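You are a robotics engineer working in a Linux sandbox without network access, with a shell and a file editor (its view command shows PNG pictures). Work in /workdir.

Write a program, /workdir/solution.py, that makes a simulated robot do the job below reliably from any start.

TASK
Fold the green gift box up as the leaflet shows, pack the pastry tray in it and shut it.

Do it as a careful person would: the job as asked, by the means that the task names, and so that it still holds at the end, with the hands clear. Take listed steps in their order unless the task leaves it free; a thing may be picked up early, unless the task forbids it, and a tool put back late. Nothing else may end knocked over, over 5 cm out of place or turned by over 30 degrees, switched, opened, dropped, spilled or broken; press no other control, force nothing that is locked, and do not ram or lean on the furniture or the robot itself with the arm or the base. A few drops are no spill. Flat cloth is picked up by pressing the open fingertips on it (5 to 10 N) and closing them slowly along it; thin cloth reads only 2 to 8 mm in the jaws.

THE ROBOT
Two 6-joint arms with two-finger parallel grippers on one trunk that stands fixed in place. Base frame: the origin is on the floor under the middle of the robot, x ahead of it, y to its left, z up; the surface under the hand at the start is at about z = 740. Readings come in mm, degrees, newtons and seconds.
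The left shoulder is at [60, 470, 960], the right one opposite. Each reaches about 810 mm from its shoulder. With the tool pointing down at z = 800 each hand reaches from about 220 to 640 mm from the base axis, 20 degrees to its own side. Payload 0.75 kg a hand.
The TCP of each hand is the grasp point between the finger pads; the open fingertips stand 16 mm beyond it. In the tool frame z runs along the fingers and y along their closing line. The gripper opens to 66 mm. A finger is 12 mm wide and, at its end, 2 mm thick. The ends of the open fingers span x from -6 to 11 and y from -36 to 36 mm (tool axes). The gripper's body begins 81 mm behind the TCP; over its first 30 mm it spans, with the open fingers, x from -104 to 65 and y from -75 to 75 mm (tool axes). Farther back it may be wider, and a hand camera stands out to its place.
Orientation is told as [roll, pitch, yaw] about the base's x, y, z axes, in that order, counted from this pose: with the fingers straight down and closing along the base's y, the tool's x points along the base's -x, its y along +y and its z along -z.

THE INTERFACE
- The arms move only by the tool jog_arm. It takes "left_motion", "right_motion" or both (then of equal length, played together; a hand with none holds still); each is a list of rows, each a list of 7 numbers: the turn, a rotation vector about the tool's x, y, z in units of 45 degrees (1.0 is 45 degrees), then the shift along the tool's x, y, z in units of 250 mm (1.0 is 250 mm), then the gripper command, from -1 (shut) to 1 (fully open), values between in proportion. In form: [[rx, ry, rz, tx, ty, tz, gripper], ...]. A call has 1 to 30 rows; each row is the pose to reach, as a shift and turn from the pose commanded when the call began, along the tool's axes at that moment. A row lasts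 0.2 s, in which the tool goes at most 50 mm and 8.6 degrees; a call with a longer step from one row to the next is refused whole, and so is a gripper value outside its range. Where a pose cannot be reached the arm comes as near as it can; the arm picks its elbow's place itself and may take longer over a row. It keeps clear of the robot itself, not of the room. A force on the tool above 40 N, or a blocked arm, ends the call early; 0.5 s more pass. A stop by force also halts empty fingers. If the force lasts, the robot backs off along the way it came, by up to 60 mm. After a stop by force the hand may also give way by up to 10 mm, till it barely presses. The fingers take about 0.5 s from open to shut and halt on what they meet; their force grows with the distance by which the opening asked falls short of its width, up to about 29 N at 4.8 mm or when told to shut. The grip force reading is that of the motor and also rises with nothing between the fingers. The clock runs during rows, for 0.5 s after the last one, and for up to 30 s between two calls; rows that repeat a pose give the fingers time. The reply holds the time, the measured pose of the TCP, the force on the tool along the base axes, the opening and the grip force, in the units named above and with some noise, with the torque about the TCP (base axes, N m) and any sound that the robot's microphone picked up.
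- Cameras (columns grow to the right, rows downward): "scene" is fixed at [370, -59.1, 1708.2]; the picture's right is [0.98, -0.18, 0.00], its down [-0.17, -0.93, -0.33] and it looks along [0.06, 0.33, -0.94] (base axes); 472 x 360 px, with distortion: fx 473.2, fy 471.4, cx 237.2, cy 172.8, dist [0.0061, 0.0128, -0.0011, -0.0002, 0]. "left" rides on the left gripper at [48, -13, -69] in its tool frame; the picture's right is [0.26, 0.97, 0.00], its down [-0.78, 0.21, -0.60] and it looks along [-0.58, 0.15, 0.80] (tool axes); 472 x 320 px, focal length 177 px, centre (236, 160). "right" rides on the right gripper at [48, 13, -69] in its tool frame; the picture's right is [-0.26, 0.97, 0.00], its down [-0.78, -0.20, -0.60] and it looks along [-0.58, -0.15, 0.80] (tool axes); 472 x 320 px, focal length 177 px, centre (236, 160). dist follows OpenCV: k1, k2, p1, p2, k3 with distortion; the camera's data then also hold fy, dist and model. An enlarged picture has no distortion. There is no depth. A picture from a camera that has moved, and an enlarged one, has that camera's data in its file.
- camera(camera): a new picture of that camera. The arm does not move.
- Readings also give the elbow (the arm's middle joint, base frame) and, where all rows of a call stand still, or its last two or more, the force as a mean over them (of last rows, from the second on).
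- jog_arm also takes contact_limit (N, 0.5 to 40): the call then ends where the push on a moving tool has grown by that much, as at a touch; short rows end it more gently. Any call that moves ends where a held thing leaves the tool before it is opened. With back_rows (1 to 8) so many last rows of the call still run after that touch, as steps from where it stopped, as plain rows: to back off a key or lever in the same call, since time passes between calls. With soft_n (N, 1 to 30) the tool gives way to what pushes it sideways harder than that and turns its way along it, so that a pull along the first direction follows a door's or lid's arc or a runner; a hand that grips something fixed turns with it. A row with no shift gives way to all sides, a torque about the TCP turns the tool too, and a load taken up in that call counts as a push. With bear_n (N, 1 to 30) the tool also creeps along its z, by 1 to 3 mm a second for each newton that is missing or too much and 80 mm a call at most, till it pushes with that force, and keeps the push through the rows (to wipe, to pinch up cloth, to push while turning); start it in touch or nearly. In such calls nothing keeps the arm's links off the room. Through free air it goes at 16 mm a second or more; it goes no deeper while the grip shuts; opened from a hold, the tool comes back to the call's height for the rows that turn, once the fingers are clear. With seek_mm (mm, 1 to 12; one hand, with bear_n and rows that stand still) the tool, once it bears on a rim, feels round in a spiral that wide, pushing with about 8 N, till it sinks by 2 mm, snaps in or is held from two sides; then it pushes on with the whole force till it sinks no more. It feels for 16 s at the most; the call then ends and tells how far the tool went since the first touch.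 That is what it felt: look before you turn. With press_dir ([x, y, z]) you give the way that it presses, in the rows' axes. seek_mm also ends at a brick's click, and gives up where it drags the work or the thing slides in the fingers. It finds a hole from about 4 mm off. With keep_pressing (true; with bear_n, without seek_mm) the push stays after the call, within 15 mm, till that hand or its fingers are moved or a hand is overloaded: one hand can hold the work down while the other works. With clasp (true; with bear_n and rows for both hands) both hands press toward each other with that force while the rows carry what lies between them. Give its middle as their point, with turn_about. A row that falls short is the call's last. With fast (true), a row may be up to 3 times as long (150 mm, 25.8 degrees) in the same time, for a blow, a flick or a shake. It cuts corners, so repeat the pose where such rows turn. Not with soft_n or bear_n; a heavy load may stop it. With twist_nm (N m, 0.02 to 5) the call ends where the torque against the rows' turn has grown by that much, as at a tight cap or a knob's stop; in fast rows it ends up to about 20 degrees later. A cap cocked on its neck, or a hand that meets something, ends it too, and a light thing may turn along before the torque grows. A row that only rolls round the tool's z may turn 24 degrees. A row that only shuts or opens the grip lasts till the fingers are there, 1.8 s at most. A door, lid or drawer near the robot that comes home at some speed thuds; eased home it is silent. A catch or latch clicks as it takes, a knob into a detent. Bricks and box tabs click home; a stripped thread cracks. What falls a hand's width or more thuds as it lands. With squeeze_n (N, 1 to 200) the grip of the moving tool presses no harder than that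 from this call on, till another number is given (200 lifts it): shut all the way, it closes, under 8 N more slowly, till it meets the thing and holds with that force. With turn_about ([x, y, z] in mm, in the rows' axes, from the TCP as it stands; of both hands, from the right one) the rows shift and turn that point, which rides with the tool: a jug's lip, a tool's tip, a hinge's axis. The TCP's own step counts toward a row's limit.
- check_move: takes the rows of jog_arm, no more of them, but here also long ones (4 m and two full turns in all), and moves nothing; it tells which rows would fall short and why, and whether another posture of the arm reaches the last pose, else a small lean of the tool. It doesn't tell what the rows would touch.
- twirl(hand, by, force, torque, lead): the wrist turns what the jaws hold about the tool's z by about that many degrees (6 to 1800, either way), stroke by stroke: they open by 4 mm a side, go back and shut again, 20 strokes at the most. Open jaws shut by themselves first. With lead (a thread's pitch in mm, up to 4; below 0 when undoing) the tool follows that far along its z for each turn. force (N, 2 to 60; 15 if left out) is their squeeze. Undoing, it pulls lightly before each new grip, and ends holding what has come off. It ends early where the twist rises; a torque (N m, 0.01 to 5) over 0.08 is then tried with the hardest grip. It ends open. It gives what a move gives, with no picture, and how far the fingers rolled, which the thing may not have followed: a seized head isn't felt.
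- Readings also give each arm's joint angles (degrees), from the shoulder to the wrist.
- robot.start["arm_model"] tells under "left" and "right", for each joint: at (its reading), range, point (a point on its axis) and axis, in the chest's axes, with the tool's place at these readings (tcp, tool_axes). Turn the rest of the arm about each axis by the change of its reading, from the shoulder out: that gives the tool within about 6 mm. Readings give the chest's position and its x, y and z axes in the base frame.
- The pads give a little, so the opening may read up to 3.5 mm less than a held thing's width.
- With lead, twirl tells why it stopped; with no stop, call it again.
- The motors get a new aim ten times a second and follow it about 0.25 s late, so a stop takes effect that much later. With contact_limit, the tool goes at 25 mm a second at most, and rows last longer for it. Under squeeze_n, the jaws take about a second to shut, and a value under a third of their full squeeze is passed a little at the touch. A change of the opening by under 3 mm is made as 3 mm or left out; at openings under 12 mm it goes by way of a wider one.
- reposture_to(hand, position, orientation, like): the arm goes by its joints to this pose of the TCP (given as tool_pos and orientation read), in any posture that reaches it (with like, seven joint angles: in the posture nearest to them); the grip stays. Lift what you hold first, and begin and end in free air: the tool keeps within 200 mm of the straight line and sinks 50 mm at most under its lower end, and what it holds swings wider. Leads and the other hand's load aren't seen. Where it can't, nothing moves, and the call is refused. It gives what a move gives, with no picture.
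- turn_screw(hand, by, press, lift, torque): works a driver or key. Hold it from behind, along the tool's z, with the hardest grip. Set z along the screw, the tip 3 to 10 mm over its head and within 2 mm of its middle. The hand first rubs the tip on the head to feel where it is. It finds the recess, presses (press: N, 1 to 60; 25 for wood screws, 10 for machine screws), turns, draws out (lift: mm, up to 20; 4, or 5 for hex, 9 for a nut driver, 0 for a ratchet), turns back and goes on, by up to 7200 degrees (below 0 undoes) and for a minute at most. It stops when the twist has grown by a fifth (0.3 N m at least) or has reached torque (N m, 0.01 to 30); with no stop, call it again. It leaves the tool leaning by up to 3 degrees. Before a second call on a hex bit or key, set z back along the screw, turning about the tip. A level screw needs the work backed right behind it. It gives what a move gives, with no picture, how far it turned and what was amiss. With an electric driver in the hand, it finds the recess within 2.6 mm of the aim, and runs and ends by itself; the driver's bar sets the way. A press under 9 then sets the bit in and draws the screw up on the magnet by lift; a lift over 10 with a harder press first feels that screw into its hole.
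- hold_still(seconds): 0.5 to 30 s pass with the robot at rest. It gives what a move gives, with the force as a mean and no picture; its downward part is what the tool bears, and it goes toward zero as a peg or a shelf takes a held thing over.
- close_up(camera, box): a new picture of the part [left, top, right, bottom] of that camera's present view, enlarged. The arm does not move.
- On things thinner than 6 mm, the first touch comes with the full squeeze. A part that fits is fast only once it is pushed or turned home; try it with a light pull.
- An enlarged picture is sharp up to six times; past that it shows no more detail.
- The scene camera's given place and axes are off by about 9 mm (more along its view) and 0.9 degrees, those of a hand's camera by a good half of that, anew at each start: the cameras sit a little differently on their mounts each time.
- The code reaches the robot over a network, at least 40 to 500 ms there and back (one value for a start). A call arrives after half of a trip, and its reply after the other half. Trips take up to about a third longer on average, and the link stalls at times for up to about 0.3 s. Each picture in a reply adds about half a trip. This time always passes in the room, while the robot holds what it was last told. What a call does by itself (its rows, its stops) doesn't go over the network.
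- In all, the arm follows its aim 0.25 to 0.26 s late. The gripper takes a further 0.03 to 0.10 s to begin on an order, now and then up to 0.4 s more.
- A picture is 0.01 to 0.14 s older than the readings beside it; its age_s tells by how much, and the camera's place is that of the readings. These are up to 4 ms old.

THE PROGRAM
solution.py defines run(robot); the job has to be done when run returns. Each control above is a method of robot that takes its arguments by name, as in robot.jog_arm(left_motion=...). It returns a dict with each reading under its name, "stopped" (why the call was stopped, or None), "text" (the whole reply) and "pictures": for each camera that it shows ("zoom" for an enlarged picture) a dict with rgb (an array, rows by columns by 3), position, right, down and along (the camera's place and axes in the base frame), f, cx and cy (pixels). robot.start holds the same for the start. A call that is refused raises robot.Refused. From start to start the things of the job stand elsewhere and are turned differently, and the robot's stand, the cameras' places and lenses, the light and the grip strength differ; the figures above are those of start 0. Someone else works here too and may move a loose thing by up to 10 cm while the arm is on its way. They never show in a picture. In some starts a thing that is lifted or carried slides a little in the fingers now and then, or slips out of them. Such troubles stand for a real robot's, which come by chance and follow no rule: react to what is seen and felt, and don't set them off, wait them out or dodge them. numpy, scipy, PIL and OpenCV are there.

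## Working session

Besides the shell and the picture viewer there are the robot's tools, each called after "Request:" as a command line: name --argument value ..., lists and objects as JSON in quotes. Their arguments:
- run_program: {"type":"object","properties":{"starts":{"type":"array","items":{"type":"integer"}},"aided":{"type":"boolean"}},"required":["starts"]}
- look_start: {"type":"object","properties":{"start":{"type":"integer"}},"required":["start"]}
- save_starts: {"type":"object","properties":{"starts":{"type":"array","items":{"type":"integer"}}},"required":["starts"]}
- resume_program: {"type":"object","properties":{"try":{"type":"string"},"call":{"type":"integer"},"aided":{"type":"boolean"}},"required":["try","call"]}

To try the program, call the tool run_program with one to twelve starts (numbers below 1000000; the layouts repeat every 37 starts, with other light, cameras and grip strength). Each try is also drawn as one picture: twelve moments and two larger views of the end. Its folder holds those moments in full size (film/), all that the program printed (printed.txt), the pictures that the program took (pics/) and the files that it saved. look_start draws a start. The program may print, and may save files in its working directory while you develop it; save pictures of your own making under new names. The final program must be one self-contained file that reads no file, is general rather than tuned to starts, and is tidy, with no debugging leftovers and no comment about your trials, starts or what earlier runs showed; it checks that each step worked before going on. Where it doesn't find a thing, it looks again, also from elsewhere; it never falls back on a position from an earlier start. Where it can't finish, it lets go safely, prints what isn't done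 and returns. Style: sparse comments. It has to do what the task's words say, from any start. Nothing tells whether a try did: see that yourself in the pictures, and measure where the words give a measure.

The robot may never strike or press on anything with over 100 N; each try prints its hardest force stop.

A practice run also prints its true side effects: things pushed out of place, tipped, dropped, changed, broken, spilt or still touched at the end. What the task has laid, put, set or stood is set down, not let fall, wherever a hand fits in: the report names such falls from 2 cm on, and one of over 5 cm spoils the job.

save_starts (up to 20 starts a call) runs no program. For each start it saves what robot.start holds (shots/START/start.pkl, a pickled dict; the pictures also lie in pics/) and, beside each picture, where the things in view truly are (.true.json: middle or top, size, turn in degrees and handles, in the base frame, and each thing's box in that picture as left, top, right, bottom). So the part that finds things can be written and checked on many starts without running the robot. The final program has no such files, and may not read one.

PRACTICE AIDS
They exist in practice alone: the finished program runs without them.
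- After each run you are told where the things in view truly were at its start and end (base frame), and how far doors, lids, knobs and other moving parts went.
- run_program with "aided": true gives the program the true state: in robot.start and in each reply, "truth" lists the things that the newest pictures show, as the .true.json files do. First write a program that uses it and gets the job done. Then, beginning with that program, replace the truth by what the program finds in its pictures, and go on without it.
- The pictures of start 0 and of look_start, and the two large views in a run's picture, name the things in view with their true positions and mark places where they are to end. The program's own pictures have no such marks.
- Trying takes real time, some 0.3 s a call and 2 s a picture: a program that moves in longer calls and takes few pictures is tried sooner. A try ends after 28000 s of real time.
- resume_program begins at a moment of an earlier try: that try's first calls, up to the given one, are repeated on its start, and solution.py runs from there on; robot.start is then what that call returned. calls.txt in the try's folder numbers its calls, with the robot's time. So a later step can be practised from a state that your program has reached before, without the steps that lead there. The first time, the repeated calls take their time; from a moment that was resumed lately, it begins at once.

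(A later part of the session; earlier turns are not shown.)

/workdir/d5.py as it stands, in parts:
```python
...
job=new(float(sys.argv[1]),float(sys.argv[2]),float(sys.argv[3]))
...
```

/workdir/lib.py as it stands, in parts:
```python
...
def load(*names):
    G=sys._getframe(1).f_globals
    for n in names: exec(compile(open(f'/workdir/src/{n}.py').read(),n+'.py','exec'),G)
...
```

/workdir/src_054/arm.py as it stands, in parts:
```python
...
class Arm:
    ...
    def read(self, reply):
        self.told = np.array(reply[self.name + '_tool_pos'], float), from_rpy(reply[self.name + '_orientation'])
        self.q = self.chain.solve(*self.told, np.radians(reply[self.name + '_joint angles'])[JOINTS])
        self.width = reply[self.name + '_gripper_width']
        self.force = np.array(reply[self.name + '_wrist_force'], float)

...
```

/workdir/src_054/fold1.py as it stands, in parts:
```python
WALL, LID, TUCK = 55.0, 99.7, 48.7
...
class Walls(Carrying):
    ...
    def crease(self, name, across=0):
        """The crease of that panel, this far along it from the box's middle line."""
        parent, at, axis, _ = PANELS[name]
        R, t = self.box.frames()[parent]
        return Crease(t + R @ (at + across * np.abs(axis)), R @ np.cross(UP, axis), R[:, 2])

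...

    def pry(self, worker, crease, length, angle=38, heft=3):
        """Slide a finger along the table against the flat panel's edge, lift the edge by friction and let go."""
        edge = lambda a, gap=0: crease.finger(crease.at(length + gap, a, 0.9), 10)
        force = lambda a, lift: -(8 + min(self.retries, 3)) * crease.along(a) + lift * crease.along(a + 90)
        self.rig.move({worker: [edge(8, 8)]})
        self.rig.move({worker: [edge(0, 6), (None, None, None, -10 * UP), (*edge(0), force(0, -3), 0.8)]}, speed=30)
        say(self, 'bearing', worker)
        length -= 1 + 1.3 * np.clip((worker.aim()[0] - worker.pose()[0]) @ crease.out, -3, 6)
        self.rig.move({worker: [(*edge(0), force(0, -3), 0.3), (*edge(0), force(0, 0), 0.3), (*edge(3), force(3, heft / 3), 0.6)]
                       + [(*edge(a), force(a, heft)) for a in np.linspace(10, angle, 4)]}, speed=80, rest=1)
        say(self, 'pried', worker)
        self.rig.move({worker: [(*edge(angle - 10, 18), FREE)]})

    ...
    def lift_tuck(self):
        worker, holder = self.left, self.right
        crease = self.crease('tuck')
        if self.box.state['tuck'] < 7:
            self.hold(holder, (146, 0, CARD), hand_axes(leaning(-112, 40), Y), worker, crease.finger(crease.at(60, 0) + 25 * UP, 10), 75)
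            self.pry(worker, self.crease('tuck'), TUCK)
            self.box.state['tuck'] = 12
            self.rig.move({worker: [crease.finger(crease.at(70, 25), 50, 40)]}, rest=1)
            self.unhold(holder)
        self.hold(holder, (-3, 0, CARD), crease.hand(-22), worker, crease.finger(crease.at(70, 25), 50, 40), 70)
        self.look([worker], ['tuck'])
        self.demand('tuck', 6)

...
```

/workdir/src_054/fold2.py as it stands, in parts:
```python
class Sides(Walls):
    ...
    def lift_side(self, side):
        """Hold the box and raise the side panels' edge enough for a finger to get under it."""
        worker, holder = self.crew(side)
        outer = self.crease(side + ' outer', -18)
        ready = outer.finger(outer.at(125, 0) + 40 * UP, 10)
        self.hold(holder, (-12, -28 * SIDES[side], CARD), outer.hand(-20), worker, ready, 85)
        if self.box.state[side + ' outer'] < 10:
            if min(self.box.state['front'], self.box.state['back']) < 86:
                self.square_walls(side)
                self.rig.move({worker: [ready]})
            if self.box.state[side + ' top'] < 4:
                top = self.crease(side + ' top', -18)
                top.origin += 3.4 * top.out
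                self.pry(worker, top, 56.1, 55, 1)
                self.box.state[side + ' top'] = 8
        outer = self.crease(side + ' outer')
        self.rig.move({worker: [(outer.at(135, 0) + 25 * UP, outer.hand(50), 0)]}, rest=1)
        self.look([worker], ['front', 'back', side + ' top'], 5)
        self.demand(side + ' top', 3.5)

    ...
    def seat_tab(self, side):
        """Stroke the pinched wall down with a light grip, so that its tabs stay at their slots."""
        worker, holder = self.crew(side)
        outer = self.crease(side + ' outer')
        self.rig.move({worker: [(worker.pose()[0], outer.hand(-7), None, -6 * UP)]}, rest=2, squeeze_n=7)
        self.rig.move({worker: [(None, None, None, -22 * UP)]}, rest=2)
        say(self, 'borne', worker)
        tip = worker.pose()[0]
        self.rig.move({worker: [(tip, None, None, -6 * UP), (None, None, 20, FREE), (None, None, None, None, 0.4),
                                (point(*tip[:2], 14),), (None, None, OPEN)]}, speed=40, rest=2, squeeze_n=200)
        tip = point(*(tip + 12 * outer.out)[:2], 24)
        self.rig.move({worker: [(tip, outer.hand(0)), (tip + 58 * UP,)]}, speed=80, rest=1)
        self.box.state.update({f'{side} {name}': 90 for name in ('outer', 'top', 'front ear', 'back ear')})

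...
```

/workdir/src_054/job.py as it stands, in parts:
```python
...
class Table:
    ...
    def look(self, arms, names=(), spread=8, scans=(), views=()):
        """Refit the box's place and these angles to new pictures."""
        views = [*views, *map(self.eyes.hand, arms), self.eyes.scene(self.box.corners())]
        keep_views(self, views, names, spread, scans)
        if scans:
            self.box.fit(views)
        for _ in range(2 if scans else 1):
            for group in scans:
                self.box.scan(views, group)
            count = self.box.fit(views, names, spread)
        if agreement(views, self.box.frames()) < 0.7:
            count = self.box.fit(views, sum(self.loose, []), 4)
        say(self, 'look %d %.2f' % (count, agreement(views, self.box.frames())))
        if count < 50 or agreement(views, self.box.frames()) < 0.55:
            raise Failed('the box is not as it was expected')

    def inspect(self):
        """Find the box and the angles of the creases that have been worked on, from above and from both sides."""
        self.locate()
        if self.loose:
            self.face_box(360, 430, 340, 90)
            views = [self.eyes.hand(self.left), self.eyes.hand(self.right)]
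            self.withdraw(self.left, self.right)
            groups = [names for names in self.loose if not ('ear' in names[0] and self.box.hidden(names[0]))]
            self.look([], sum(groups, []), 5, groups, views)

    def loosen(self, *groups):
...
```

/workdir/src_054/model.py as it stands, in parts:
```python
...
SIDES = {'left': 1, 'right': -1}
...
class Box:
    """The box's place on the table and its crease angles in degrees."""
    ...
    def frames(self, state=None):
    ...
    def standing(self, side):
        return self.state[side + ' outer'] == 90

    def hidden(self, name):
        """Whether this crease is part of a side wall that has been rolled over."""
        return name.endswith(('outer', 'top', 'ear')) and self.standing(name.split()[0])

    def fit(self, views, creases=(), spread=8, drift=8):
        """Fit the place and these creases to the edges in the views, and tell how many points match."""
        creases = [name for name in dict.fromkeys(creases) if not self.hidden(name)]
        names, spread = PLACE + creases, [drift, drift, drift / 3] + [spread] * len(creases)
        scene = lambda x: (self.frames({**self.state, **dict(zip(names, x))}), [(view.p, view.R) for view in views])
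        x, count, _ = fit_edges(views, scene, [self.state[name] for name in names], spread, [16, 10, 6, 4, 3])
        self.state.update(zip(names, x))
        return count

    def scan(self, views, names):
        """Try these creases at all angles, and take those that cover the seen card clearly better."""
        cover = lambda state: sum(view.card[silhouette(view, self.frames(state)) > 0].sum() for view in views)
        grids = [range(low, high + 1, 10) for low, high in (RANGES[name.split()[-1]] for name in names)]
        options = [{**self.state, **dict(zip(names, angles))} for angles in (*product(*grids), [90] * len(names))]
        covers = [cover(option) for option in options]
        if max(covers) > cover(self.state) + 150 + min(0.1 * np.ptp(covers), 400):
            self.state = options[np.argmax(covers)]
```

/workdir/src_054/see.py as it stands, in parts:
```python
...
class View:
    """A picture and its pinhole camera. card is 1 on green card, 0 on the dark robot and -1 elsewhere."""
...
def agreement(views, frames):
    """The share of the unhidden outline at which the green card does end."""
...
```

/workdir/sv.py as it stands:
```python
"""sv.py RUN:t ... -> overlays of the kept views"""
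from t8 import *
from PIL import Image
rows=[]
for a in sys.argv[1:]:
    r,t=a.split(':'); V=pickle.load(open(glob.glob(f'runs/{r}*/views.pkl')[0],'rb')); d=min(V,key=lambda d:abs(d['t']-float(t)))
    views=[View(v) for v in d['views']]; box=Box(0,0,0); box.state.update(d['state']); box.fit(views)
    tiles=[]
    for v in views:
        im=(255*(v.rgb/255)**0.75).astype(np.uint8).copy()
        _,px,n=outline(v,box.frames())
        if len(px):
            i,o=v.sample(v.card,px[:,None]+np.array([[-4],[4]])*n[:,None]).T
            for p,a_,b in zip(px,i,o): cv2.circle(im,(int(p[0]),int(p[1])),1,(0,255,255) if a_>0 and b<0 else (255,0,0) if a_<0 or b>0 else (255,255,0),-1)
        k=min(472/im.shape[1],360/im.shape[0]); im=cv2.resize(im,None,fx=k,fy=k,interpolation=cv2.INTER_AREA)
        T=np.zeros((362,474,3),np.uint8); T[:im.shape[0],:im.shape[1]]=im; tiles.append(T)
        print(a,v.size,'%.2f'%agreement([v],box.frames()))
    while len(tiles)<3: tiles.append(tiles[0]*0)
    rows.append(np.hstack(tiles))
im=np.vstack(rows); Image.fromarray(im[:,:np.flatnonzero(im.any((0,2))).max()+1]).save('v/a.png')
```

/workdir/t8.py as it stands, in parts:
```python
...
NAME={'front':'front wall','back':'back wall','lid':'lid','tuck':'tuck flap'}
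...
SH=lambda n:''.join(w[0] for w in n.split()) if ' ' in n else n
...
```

View /workdir/runs/055_start266/film.png

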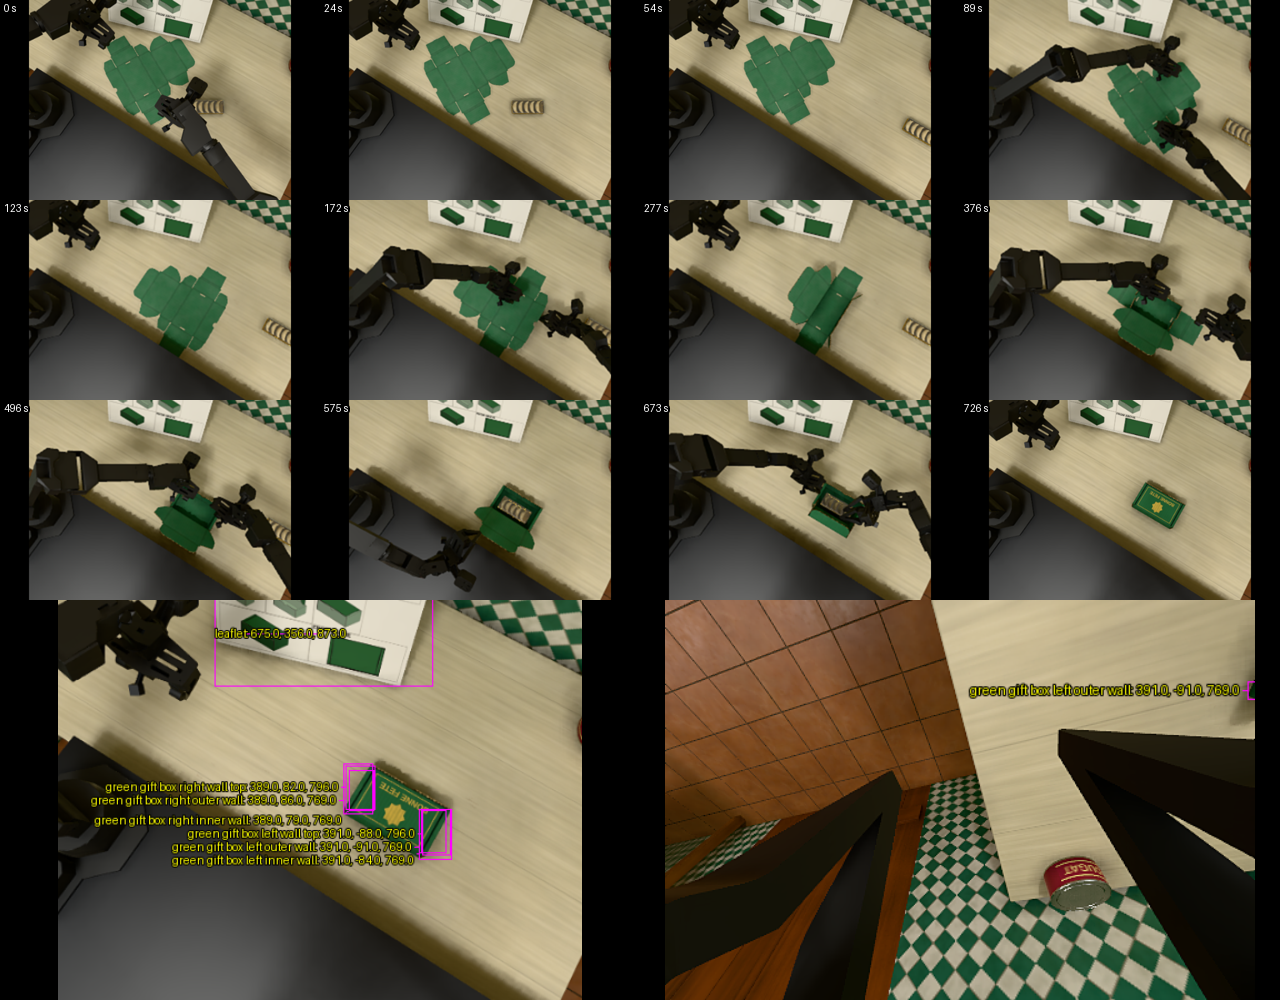

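```bash
cd /workdir && cat > sub.py <<'EOF'
def sub(f,*pairs):
    s=open(f).read()
    for a,b in pairs:
        assert s.count(a)==1,(f,a,s.count(a))
        s=s.replace(a,b)
    open(f,'w').write(s)
EOF
python3 - <<'EOF'
from sub import sub
sub('src/model.py',('''    def hidden(self, name):
        """Whether this crease is part of a side wall that has been rolled over."""
        return name.endswith(('outer', 'top', 'ear')) and self.standing(name.split()[0])
''','''    def fixed(self, name):
        """Whether a side wall that has been rolled over holds this crease."""
        if name in ('front', 'back'):
            return any(map(self.standing, SIDES))
        return name.endswith(('outer', 'top', 'ear')) and self.standing(name.split()[0])
'''),("if not self.hidden(name)]","if not self.fixed(name)]"),
('''        cover = lambda state:''','''        names = [name for name in names if name.endswith(('outer', 'top')) or not self.fixed(name)]
        cover = lambda state:'''))
sub('src/job.py',('''            groups = [names for names in self.loose if not ('ear' in names[0] and self.box.hidden(names[0]))]
            self.look([], sum(groups, []), 5, groups, views)
''','''            self.look([], sum(self.loose, []), 5, self.loose, views)
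'''))
sub('src/fold2.py',("for name in ('outer', 'top', 'front ear', 'back ear')})","for name in ('outer', 'top', 'front ear', 'back ear')}, front=89, back=89)"),
("self.pry(worker, top, 56.1, 55, 1)","self.pry(worker, top, 56.1, 55, heft=1)"))
sub('src/fold1.py',("def pry(self, worker, crease, length, angle=38, heft=3):","def pry(self, worker, crease, length, angle, press=8, heft=3):"),
("-(8 + min(self.retries, 3))","-(press + min(self.retries, 2))"),
("self.pry(worker, self.crease('tuck'), TUCK)","self.pry(worker, self.crease('tuck'), TUCK, 38, press=9)"))
EOF
./mk.sh e; cat > t19.py <<'EOF'
from t8 import *
A=[];E={}
for f in sorted(glob.glob('runs/05[1235]*/views.pkl')):
    if '052_start71' in f: continue
    V=pickle.load(open(f,'rb'))
    for d in V:
        box=Box(0,0,0); box.state.update(d['state']); T=d['truth']
        if not box.standing('left'): continue
        box.state['lid']+=box.state['back']-89; box.state.update(front=89,back=89)
        views=[View(v) for v in d['views']]
        names,spread,scans=d['names'],d['spread'],d['scans']
        if scans: box.fit(views)
        for _ in range(2 if scans else 1):
            for g in scans: box.scan(views,g)
            c=box.fit(views,names,spread)
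        if agreement(views,box.frames())<0.7: c=box.fit(views,sum(d['loose'],[]),4)
        a=agreement(views,box.frames()); A.append(a)
        e={n:box.state[n]-T[NAME[n]]['now'] for n in names if n in NAME and NAME[n] in T and not box.fixed(n)}
        for n,x in e.items(): E.setdefault(n,[]).append(x)
        bad={SH(n):round(x) for n,x in e.items() if abs(x)>7}
        if a<0.7 or c<100 or bad or d is V[-1]: print(f.split('/')[1],'%.0f'%d['t'],len(views),c,'%.2f'%a,bad,'lid %.1f'%box.state['lid'],flush=True)
print(np.percentile(A,[1,5,25,50])*100); print({n:np.percentile(x,[1,50,99]) for n,x in E.items()})
EOF
python3 t19.py
```

```text
051_start16 560 3 1091 0.98 {} lid 86.5
051_start20 630 3 733 0.80 {} lid 88.9
051_start22 653 3 834 0.84 {} lid 88.7
051_start24 693 3 742 0.95 {} lid 89.0
052_start42 589 2 126 0.68 {} lid -48.0
052_start42 644 2 144 0.62 {} lid -29.4
052_start42 759 3 945 0.94 {} lid 87.2
052_start46 533 1 195 0.86 {'tuck': -10} lid -28.0
052_start46 609 3 829 0.89 {} lid 87.6
052_start65 612 3 932 0.96 {} lid 88.7
052_start69 601 3 863 0.98 {} lid 86.4
052_start73 683 3 950 0.98 {} lid 86.6
053_start19 375 2 79 0.85 {} lid -47.0
053_start19 396 3 273 0.69 {} lid -47.0
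053_start19 435 2 83 0.66 {} lid -47.0
053_start19 591 3 717 0.85 {} lid 85.9
053_start30 472 2 70 0.61 {} lid -47.5
053_start30 659 3 791 0.97 {} lid 87.5
053_start35 462 3 222 0.60 {} lid -47.8
053_start35 506 2 200 0.66 {} lid -47.3
053_start35 673 3 887 0.96 {} lid 87.1
053_start71 627 3 617 0.97 {} lid 91.0
055_start113 386 1 138 0.57 {'lid': 13} lid -33.7
055_start113 407 2 163 0.67 {} lid -33.7
055_start113 430 3 150 0.64 {} lid -33.5
055_start113 445 1 117 0.48 {} lid -33.3
055_start113 680 3 838 0.98 {} lid 89.9
055_start151 620 3 707 0.81 {} lid 88.0
055_start189 621 3 750 0.79 {} lid 87.9
055_start228 512 2 178 0.69 {} lid -29.8
055_start228 587 3 568 0.78 {} lid 94.4
055_start266 725 3 786 0.90 {} lid 87.9
055_start75 763 3 649 0.94 {} lid 86.3
[61.9 72.1 84.5 90.3]
{'lid': array([-4.9,  1.4,  4.7]), 'tuck': array([-4.6, -0. ,  3.2]), 'left wing': array([-1.5, -0.1,  2.3]), 'right wing': array([-3.3,  0.2,  2.5])}
```

```bash
cd /workdir && ./lg 055_start113 | sed -n '/## 5/,/## 8/p' | grep -E "look|##" | sed -E 's/ [LR][FB]e=-?[0-9]+//g' | cut -c1-170; python3 sv.py 055_start113:386 055_start113:392 053_start35:462
```

```text
## 5 fold the right ears t=225
231 look 377 0.95 | 368,11 y88 F=87 lid=-43 tuck=2 | est 372,14 y88 B=91 lid=-45 tuck=4
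254 look 294 0.70 | 379,1 y180 F=87 lid=-44 tuck=2 | est 383,4 y180 B=91 lid=-45 tuck=4
280 look 265 0.61 | 379,0 y180 F=84 B=82 lid=-45 | est 382,3 y180 F=84 B=92 lid=-43 tuck=4
## 6 fold the left ears t=284
286 look 314 0.69 | 380,0 y180 F=84 B=82 lid=-45 | est 384,3 y180 F=86 B=92 lid=-43 tuck=4
312 look 177 0.58 | 380,0 y180 F=84 B=83 | est 383,3 y180 F=85 B=91 lid=-41 tuck=3
## 7 lock the left wall t=317
318 look 215 0.66 | 380,1 y180 F=84 B=83 lid=-46 | est 383,4 y180 F=85 B=91 lid=-41 tuck=3
346 look 204 0.69 | 380,2 y180 Li=17 F=85 lid=-46 | est 383,6 y180 F=85 B=94 lid=-41 tuck=3 Li=8
370 look 207 0.69 | 380,12 y180 Lt=81 Li=98 | est 383,15 y180 B=93 lid=-40 tuck=3
385 look 141 0.56 | 379,12 y180 lid=-47 tuck=2 | est 383,15 y180 B=94 lid=-41 tuck=3
## 8 lock the right wall t=386
055_start113:386 [472 357] 0.56
055_start113:392 [472 320] 0.82
055_start113:392 [472 320] 0.93
055_start113:392 [472 357] 0.48
053_start35:462 [472 320] 0.72
053_start35:462 [472 320] 0.31
053_start35:462 [472 357] 0.83
```

View /workdir/v/a.png

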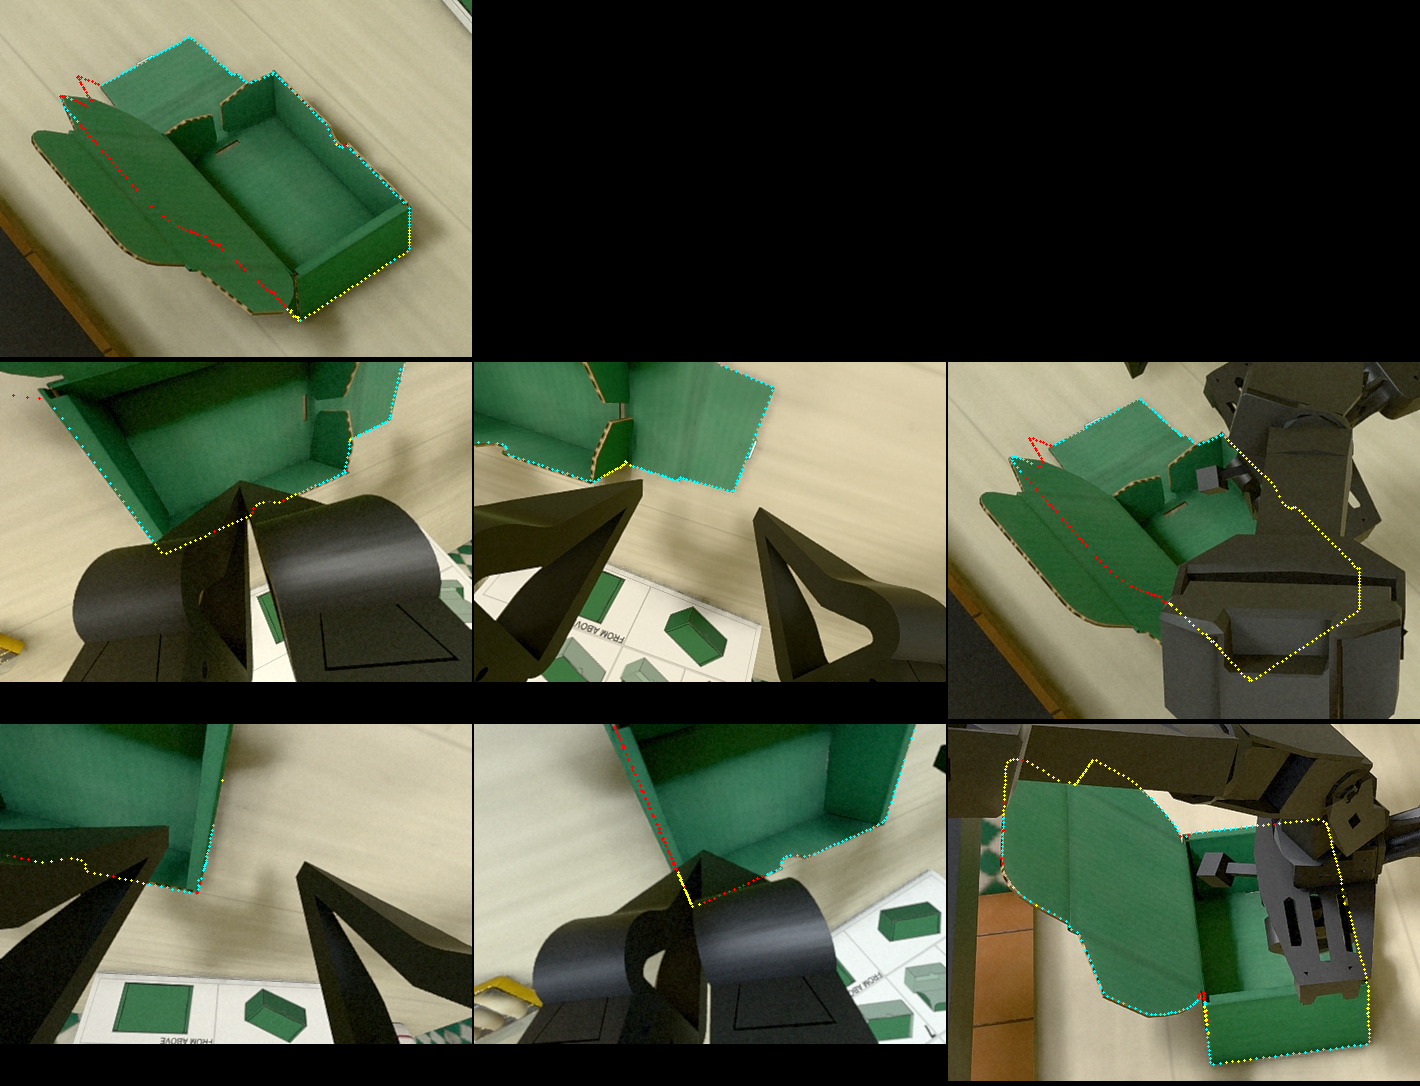

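```bash
cd /workdir && cat > t18.py <<'EOF'
from t8 import *
mode=sys.argv[1]
A=[];E=[];out=[]
for f in sorted(glob.glob('runs/05[0-9]*/views.pkl')):
    if '052_start71' in f: continue
    for d in pickle.load(open(f,'rb')):
        views=[View(v) for v in d['views']]; box=Box(0,0,0); box.state.update(d['state']); T=d['truth']
        if box.standing('left'): box.state['lid']+=box.state['back']-89; box.state.update(front=89,back=89)
        names,spread,scans=d['names'],d['spread'],d['scans']
        if scans: box.fit(views)
        for _ in range(2 if scans else 1):
            for g in scans: box.scan(views,g)
            c=box.fit(views,names,spread)
        if agreement(views,box.frames())>=0.75: continue
        a0=agreement(views,box.frames())
        if 's' in mode and ['back','lid'] in d['loose']: box.scan(views,['back','lid'])
        c=box.fit(views,sum(d['loose'],[]),4)
        a=agreement(views,box.frames()); A.append(a)
        e={n:box.state[n]-T[NAME[n]]['now'] for n in sum(d['loose'],[]) if n in NAME and NAME[n] in T and not box.fixed(n)}
        E+=[abs(x) for x in e.values()]
        bad={SH(n):round(x) for n,x in e.items() if abs(x)>7}
        if a<0.65 or bad: print(f.split('/')[1],'%.0f'%d['t'],len(views),c,'%.2f %.2f'%(a0,a),bad,flush=True)
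print(mode,np.percentile(A,[1,5,25,50])*100,np.percentile(E,[50,90,99]),len(A))
EOF
(python3 t18.py x > /tmp/a1.txt 2>&1 & python3 t18.py s > /tmp/a2.txt 2>&1; wait); cat /tmp/a1.txt; echo; cat /tmp/a2.txt
```

```text
050_start14 187 3 339 0.73 0.74 {'front': 11, 'rfe': -8}
050_start23 392 3 269 0.75 0.75 {'rfe': 7}
050_start23 481 2 125 0.63 0.63 {}
051_start20 182 3 359 0.71 0.80 {'front': 8}
051_start22 208 3 303 0.65 0.64 {'front': 10}
052_start42 644 2 144 0.61 0.62 {}
052_start46 203 3 281 0.67 0.69 {'front': 7}
053_start30 472 2 70 0.60 0.61 {}
053_start35 462 3 222 0.60 0.60 {}
055_start113 280 3 265 0.61 0.61 {'back': 10}
055_start113 286 3 314 0.66 0.69 {'back': 10}
055_start113 313 3 177 0.58 0.58 {'lfe': 10, 'back': 8}
055_start113 319 3 215 0.66 0.66 {'lfe': 10, 'back': 8}
055_start113 347 2 204 0.69 0.69 {'lfe': 11}
055_start113 386 1 138 0.56 0.57 {'lid': 13}
055_start113 392 3 201 0.69 0.72 {'lid': 13}
055_start113 407 2 163 0.62 0.67 {'lid': 13}
055_start113 430 3 150 0.66 0.64 {}
055_start113 445 1 117 0.49 0.48 {}
055_start189 195 3 288 0.72 0.74 {'lfe': 7}
055_start189 252 3 335 0.72 0.83 {'lfe': 7}
055_start189 285 3 349 0.73 0.90 {'rfe': 8}
x [54.5 60.7 69.  74.2] [ 0.6  3.3 10.9] 75

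050_start14 187 3 339 0.73 0.74 {'front': 11, 'rfe': -8}
050_start14 244 3 380 0.58 0.83 {'back': -17, 'lid': 25}
050_start23 392 3 269 0.75 0.75 {'rfe': 7}
050_start23 481 2 125 0.63 0.63 {}
050_start9 360 3 371 0.48 0.84 {'back': 13, 'lid': -19}
051_start20 182 3 359 0.71 0.80 {'front': 8}
051_start22 208 3 303 0.65 0.64 {'front': 10}
052_start42 644 2 144 0.61 0.62 {}
052_start46 203 3 281 0.67 0.69 {'front': 7}
053_start30 472 2 70 0.60 0.61 {}
053_start35 462 3 222 0.60 0.60 {}
055_start113 254 3 347 0.70 0.79 {'back': -17, 'lid': 24}
055_start113 313 3 296 0.58 0.91 {'lfe': 10}
055_start113 319 3 302 0.66 0.87 {'lfe': 10}
055_start113 347 2 303 0.69 0.96 {'lfe': 11}
055_start151 234 3 463 0.74 0.89 {'back': -7, 'lid': 12}
055_start189 195 3 288 0.72 0.74 {'lfe': 7}
055_start189 252 3 341 0.72 0.82 {'lfe': 7}
055_start189 285 3 349 0.73 0.90 {'rfe': 8}
055_start75 277 3 204 0.70 0.63 {'back': -13, 'lid': 18}
s [61.1 62.8 71.4 78.6] [ 0.7  3.8 17.5] 75
```

```bash
cd /workdir && sed -i "s/box.scan(views,\['back','lid'\])/box.scan(views,['lid'])/" t18.py && python3 t18.py s
```

```text
050_start14 187 3 339 0.73 0.74 {'front': 11, 'rfe': -8}
050_start23 392 3 269 0.75 0.75 {'rfe': 7}
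050_start23 481 2 125 0.63 0.63 {}
051_start20 182 3 359 0.71 0.80 {'front': 8}
051_start22 208 3 303 0.65 0.64 {'front': 10}
052_start42 644 2 144 0.61 0.62 {}
052_start46 203 3 281 0.67 0.69 {'front': 7}
053_start30 472 2 70 0.60 0.61 {}
053_start35 462 3 222 0.60 0.60 {}
055_start113 280 3 303 0.61 0.80 {'back': 9, 'lid': -14}
055_start113 286 3 378 0.66 0.88 {'lid': -11}
055_start113 313 3 230 0.58 0.88 {'lfe': 10, 'back': 7}
055_start113 319 3 267 0.66 0.88 {'lfe': 10, 'lid': -9}
055_start113 347 2 295 0.69 0.95 {'lfe': 10}
055_start189 195 3 288 0.72 0.74 {'lfe': 7}
055_start189 252 3 341 0.72 0.82 {'lfe': 7}
055_start189 285 3 349 0.73 0.90 {'rfe': 8}
s [61.1 63.6 71.4 78.6] [ 0.7  3.8 10.5] 75
```

```bash
cd /workdir && for r in runs/05[1235]*; do echo -n "$(basename $r): "; sed -n '/## 7/,/## 9/p' $r/log.txt | grep -E "holding|squared|bearing|##" | sed -E 's/^ *[0-9.]+ (holding|squared|bearing).* (F=[0-9]+ B=[0-9]+).*/\1 \2/; s/^ *[0-9.]+ (holding|squared|bearing).*/\1/; s/## ([0-9]).*/#\1/; s/holding/h/; s/squared/SQ/; s/bearing/b/' | tr '\n' ' ' | cut -c1-150; echo; done
```

```text
051_start16: #7 h F=84 B=82 SQ F=85 B=84 b F=86 B=84 #8 h F=89 B=88 b F=89 B=88 #9 

051_start20: #7 h F=83 B=82 SQ F=83 B=84 b F=83 B=84 #8 h F=89 B=88 b F=89 B=88 #9 

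051_start22: #7 h F=86 B=83 SQ F=88 B=88 b F=89 B=88 #8 h F=89 B=88 b F=89 B=89 #9 

051_start24: #7 h F=84 B=82 SQ F=88 B=86 b F=90 B=86 #8 h F=89 B=88 b F=89 B=88 #9 

051_start46: 
052_start42: #7 h F=83 B=80 SQ F=89 B=83 b F=90 B=83 #8 h F=89 B=88 b F=89 B=88 #9 

052_start46: #7 h F=86 B=82 SQ F=86 B=90 b F=86 B=89 #8 h F=89 B=88 b F=89 B=88 #9 

052_start65: #7 h F=82 B=84 SQ F=84 B=87 b F=85 B=86 #8 h F=89 B=88 b F=89 B=88 #9 

052_start69: #7 h F=84 B=82 SQ F=89 B=89 b F=89 B=89 #8 h F=89 B=88 b F=89 B=88 #9 

052_start71: #7 h F=83 B=81 SQ F=89 B=83 b F=90 B=83 #8 h F=89 B=88 b F=89 B=88 #9 

052_start73: #7 h F=87 B=83 SQ F=93 B=87 b F=90 B=87 #8 h F=89 B=88 b F=89 B=88 #9 

053_start19: #7 h F=84 B=83 SQ F=84 B=88 b F=85 B=87 #8 h F=89 B=88 b F=89 B=88 #9 

053_start30: #7 h F=86 B=81 SQ F=87 B=86 b F=88 B=86 #8 h F=89 B=88 b F=89 B=88 #9 

053_start35: #7 h F=87 B=83 SQ F=88 B=89 b F=90 B=89 #8 h F=89 B=89 b F=89 B=89 #9 

053_start71: #7 h F=83 B=84 SQ F=88 B=88 b F=90 B=88 #8 h F=89 B=88 b F=89 B=89 #9 

055_start113: #7 h F=84 B=83 SQ F=84 B=88 b F=85 B=88 #8 h F=89 B=88 b F=89 B=88 #9 

055_start151: #7 h F=84 B=82 SQ F=87 B=88 b F=88 B=88 #8 h F=89 B=88 b F=89 B=88 #9 

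055_start189: #7 h F=84 B=83 SQ F=86 B=89 b F=86 B=89 #8 h F=89 B=88 b F=89 B=88 #9 

055_start228: #7 h F=87 B=83 SQ F=87 B=90 b F=89 B=90 #8 h F=89 B=88 b F=89 B=88 #9 

055_start266: #7 h F=86 B=84 SQ F=87 B=89 b F=88 B=89 #8 h F=89 B=89 b F=89 B=89 #9 

055_start75: #7 h F=81 B=81 SQ F=83 B=83 b F=83 B=83 #8 h F=88 B=88 b F=89 B=88 #9 
```

```bash
cd /workdir && python3 - <<'EOF'
from sub import sub
sub('src/job.py',('''        if agreement(views, self.box.frames()) < 0.7:
''','''        if agreement(views, self.box.frames()) < 0.75:
            if ['back', 'lid'] in self.loose:
                self.box.scan(views, ['lid'])
'''))
sub('src/fold2.py',("            if min(self.box.state['front'], self.box.state['back']) < 86:\n","            if not self.box.fixed('front'):\n"))
EOF
./mk.sh e; python3 d5.py 360 0 90 > /tmp/d5.txt 2>&1; tail -3 /tmp/d5.txt | cut -c1-150
```

```text
  File "prog", line 860, in inspect
  File "prog", line 651, in hand
AttributeError: 'Fake' object has no attribute 'camera'
```

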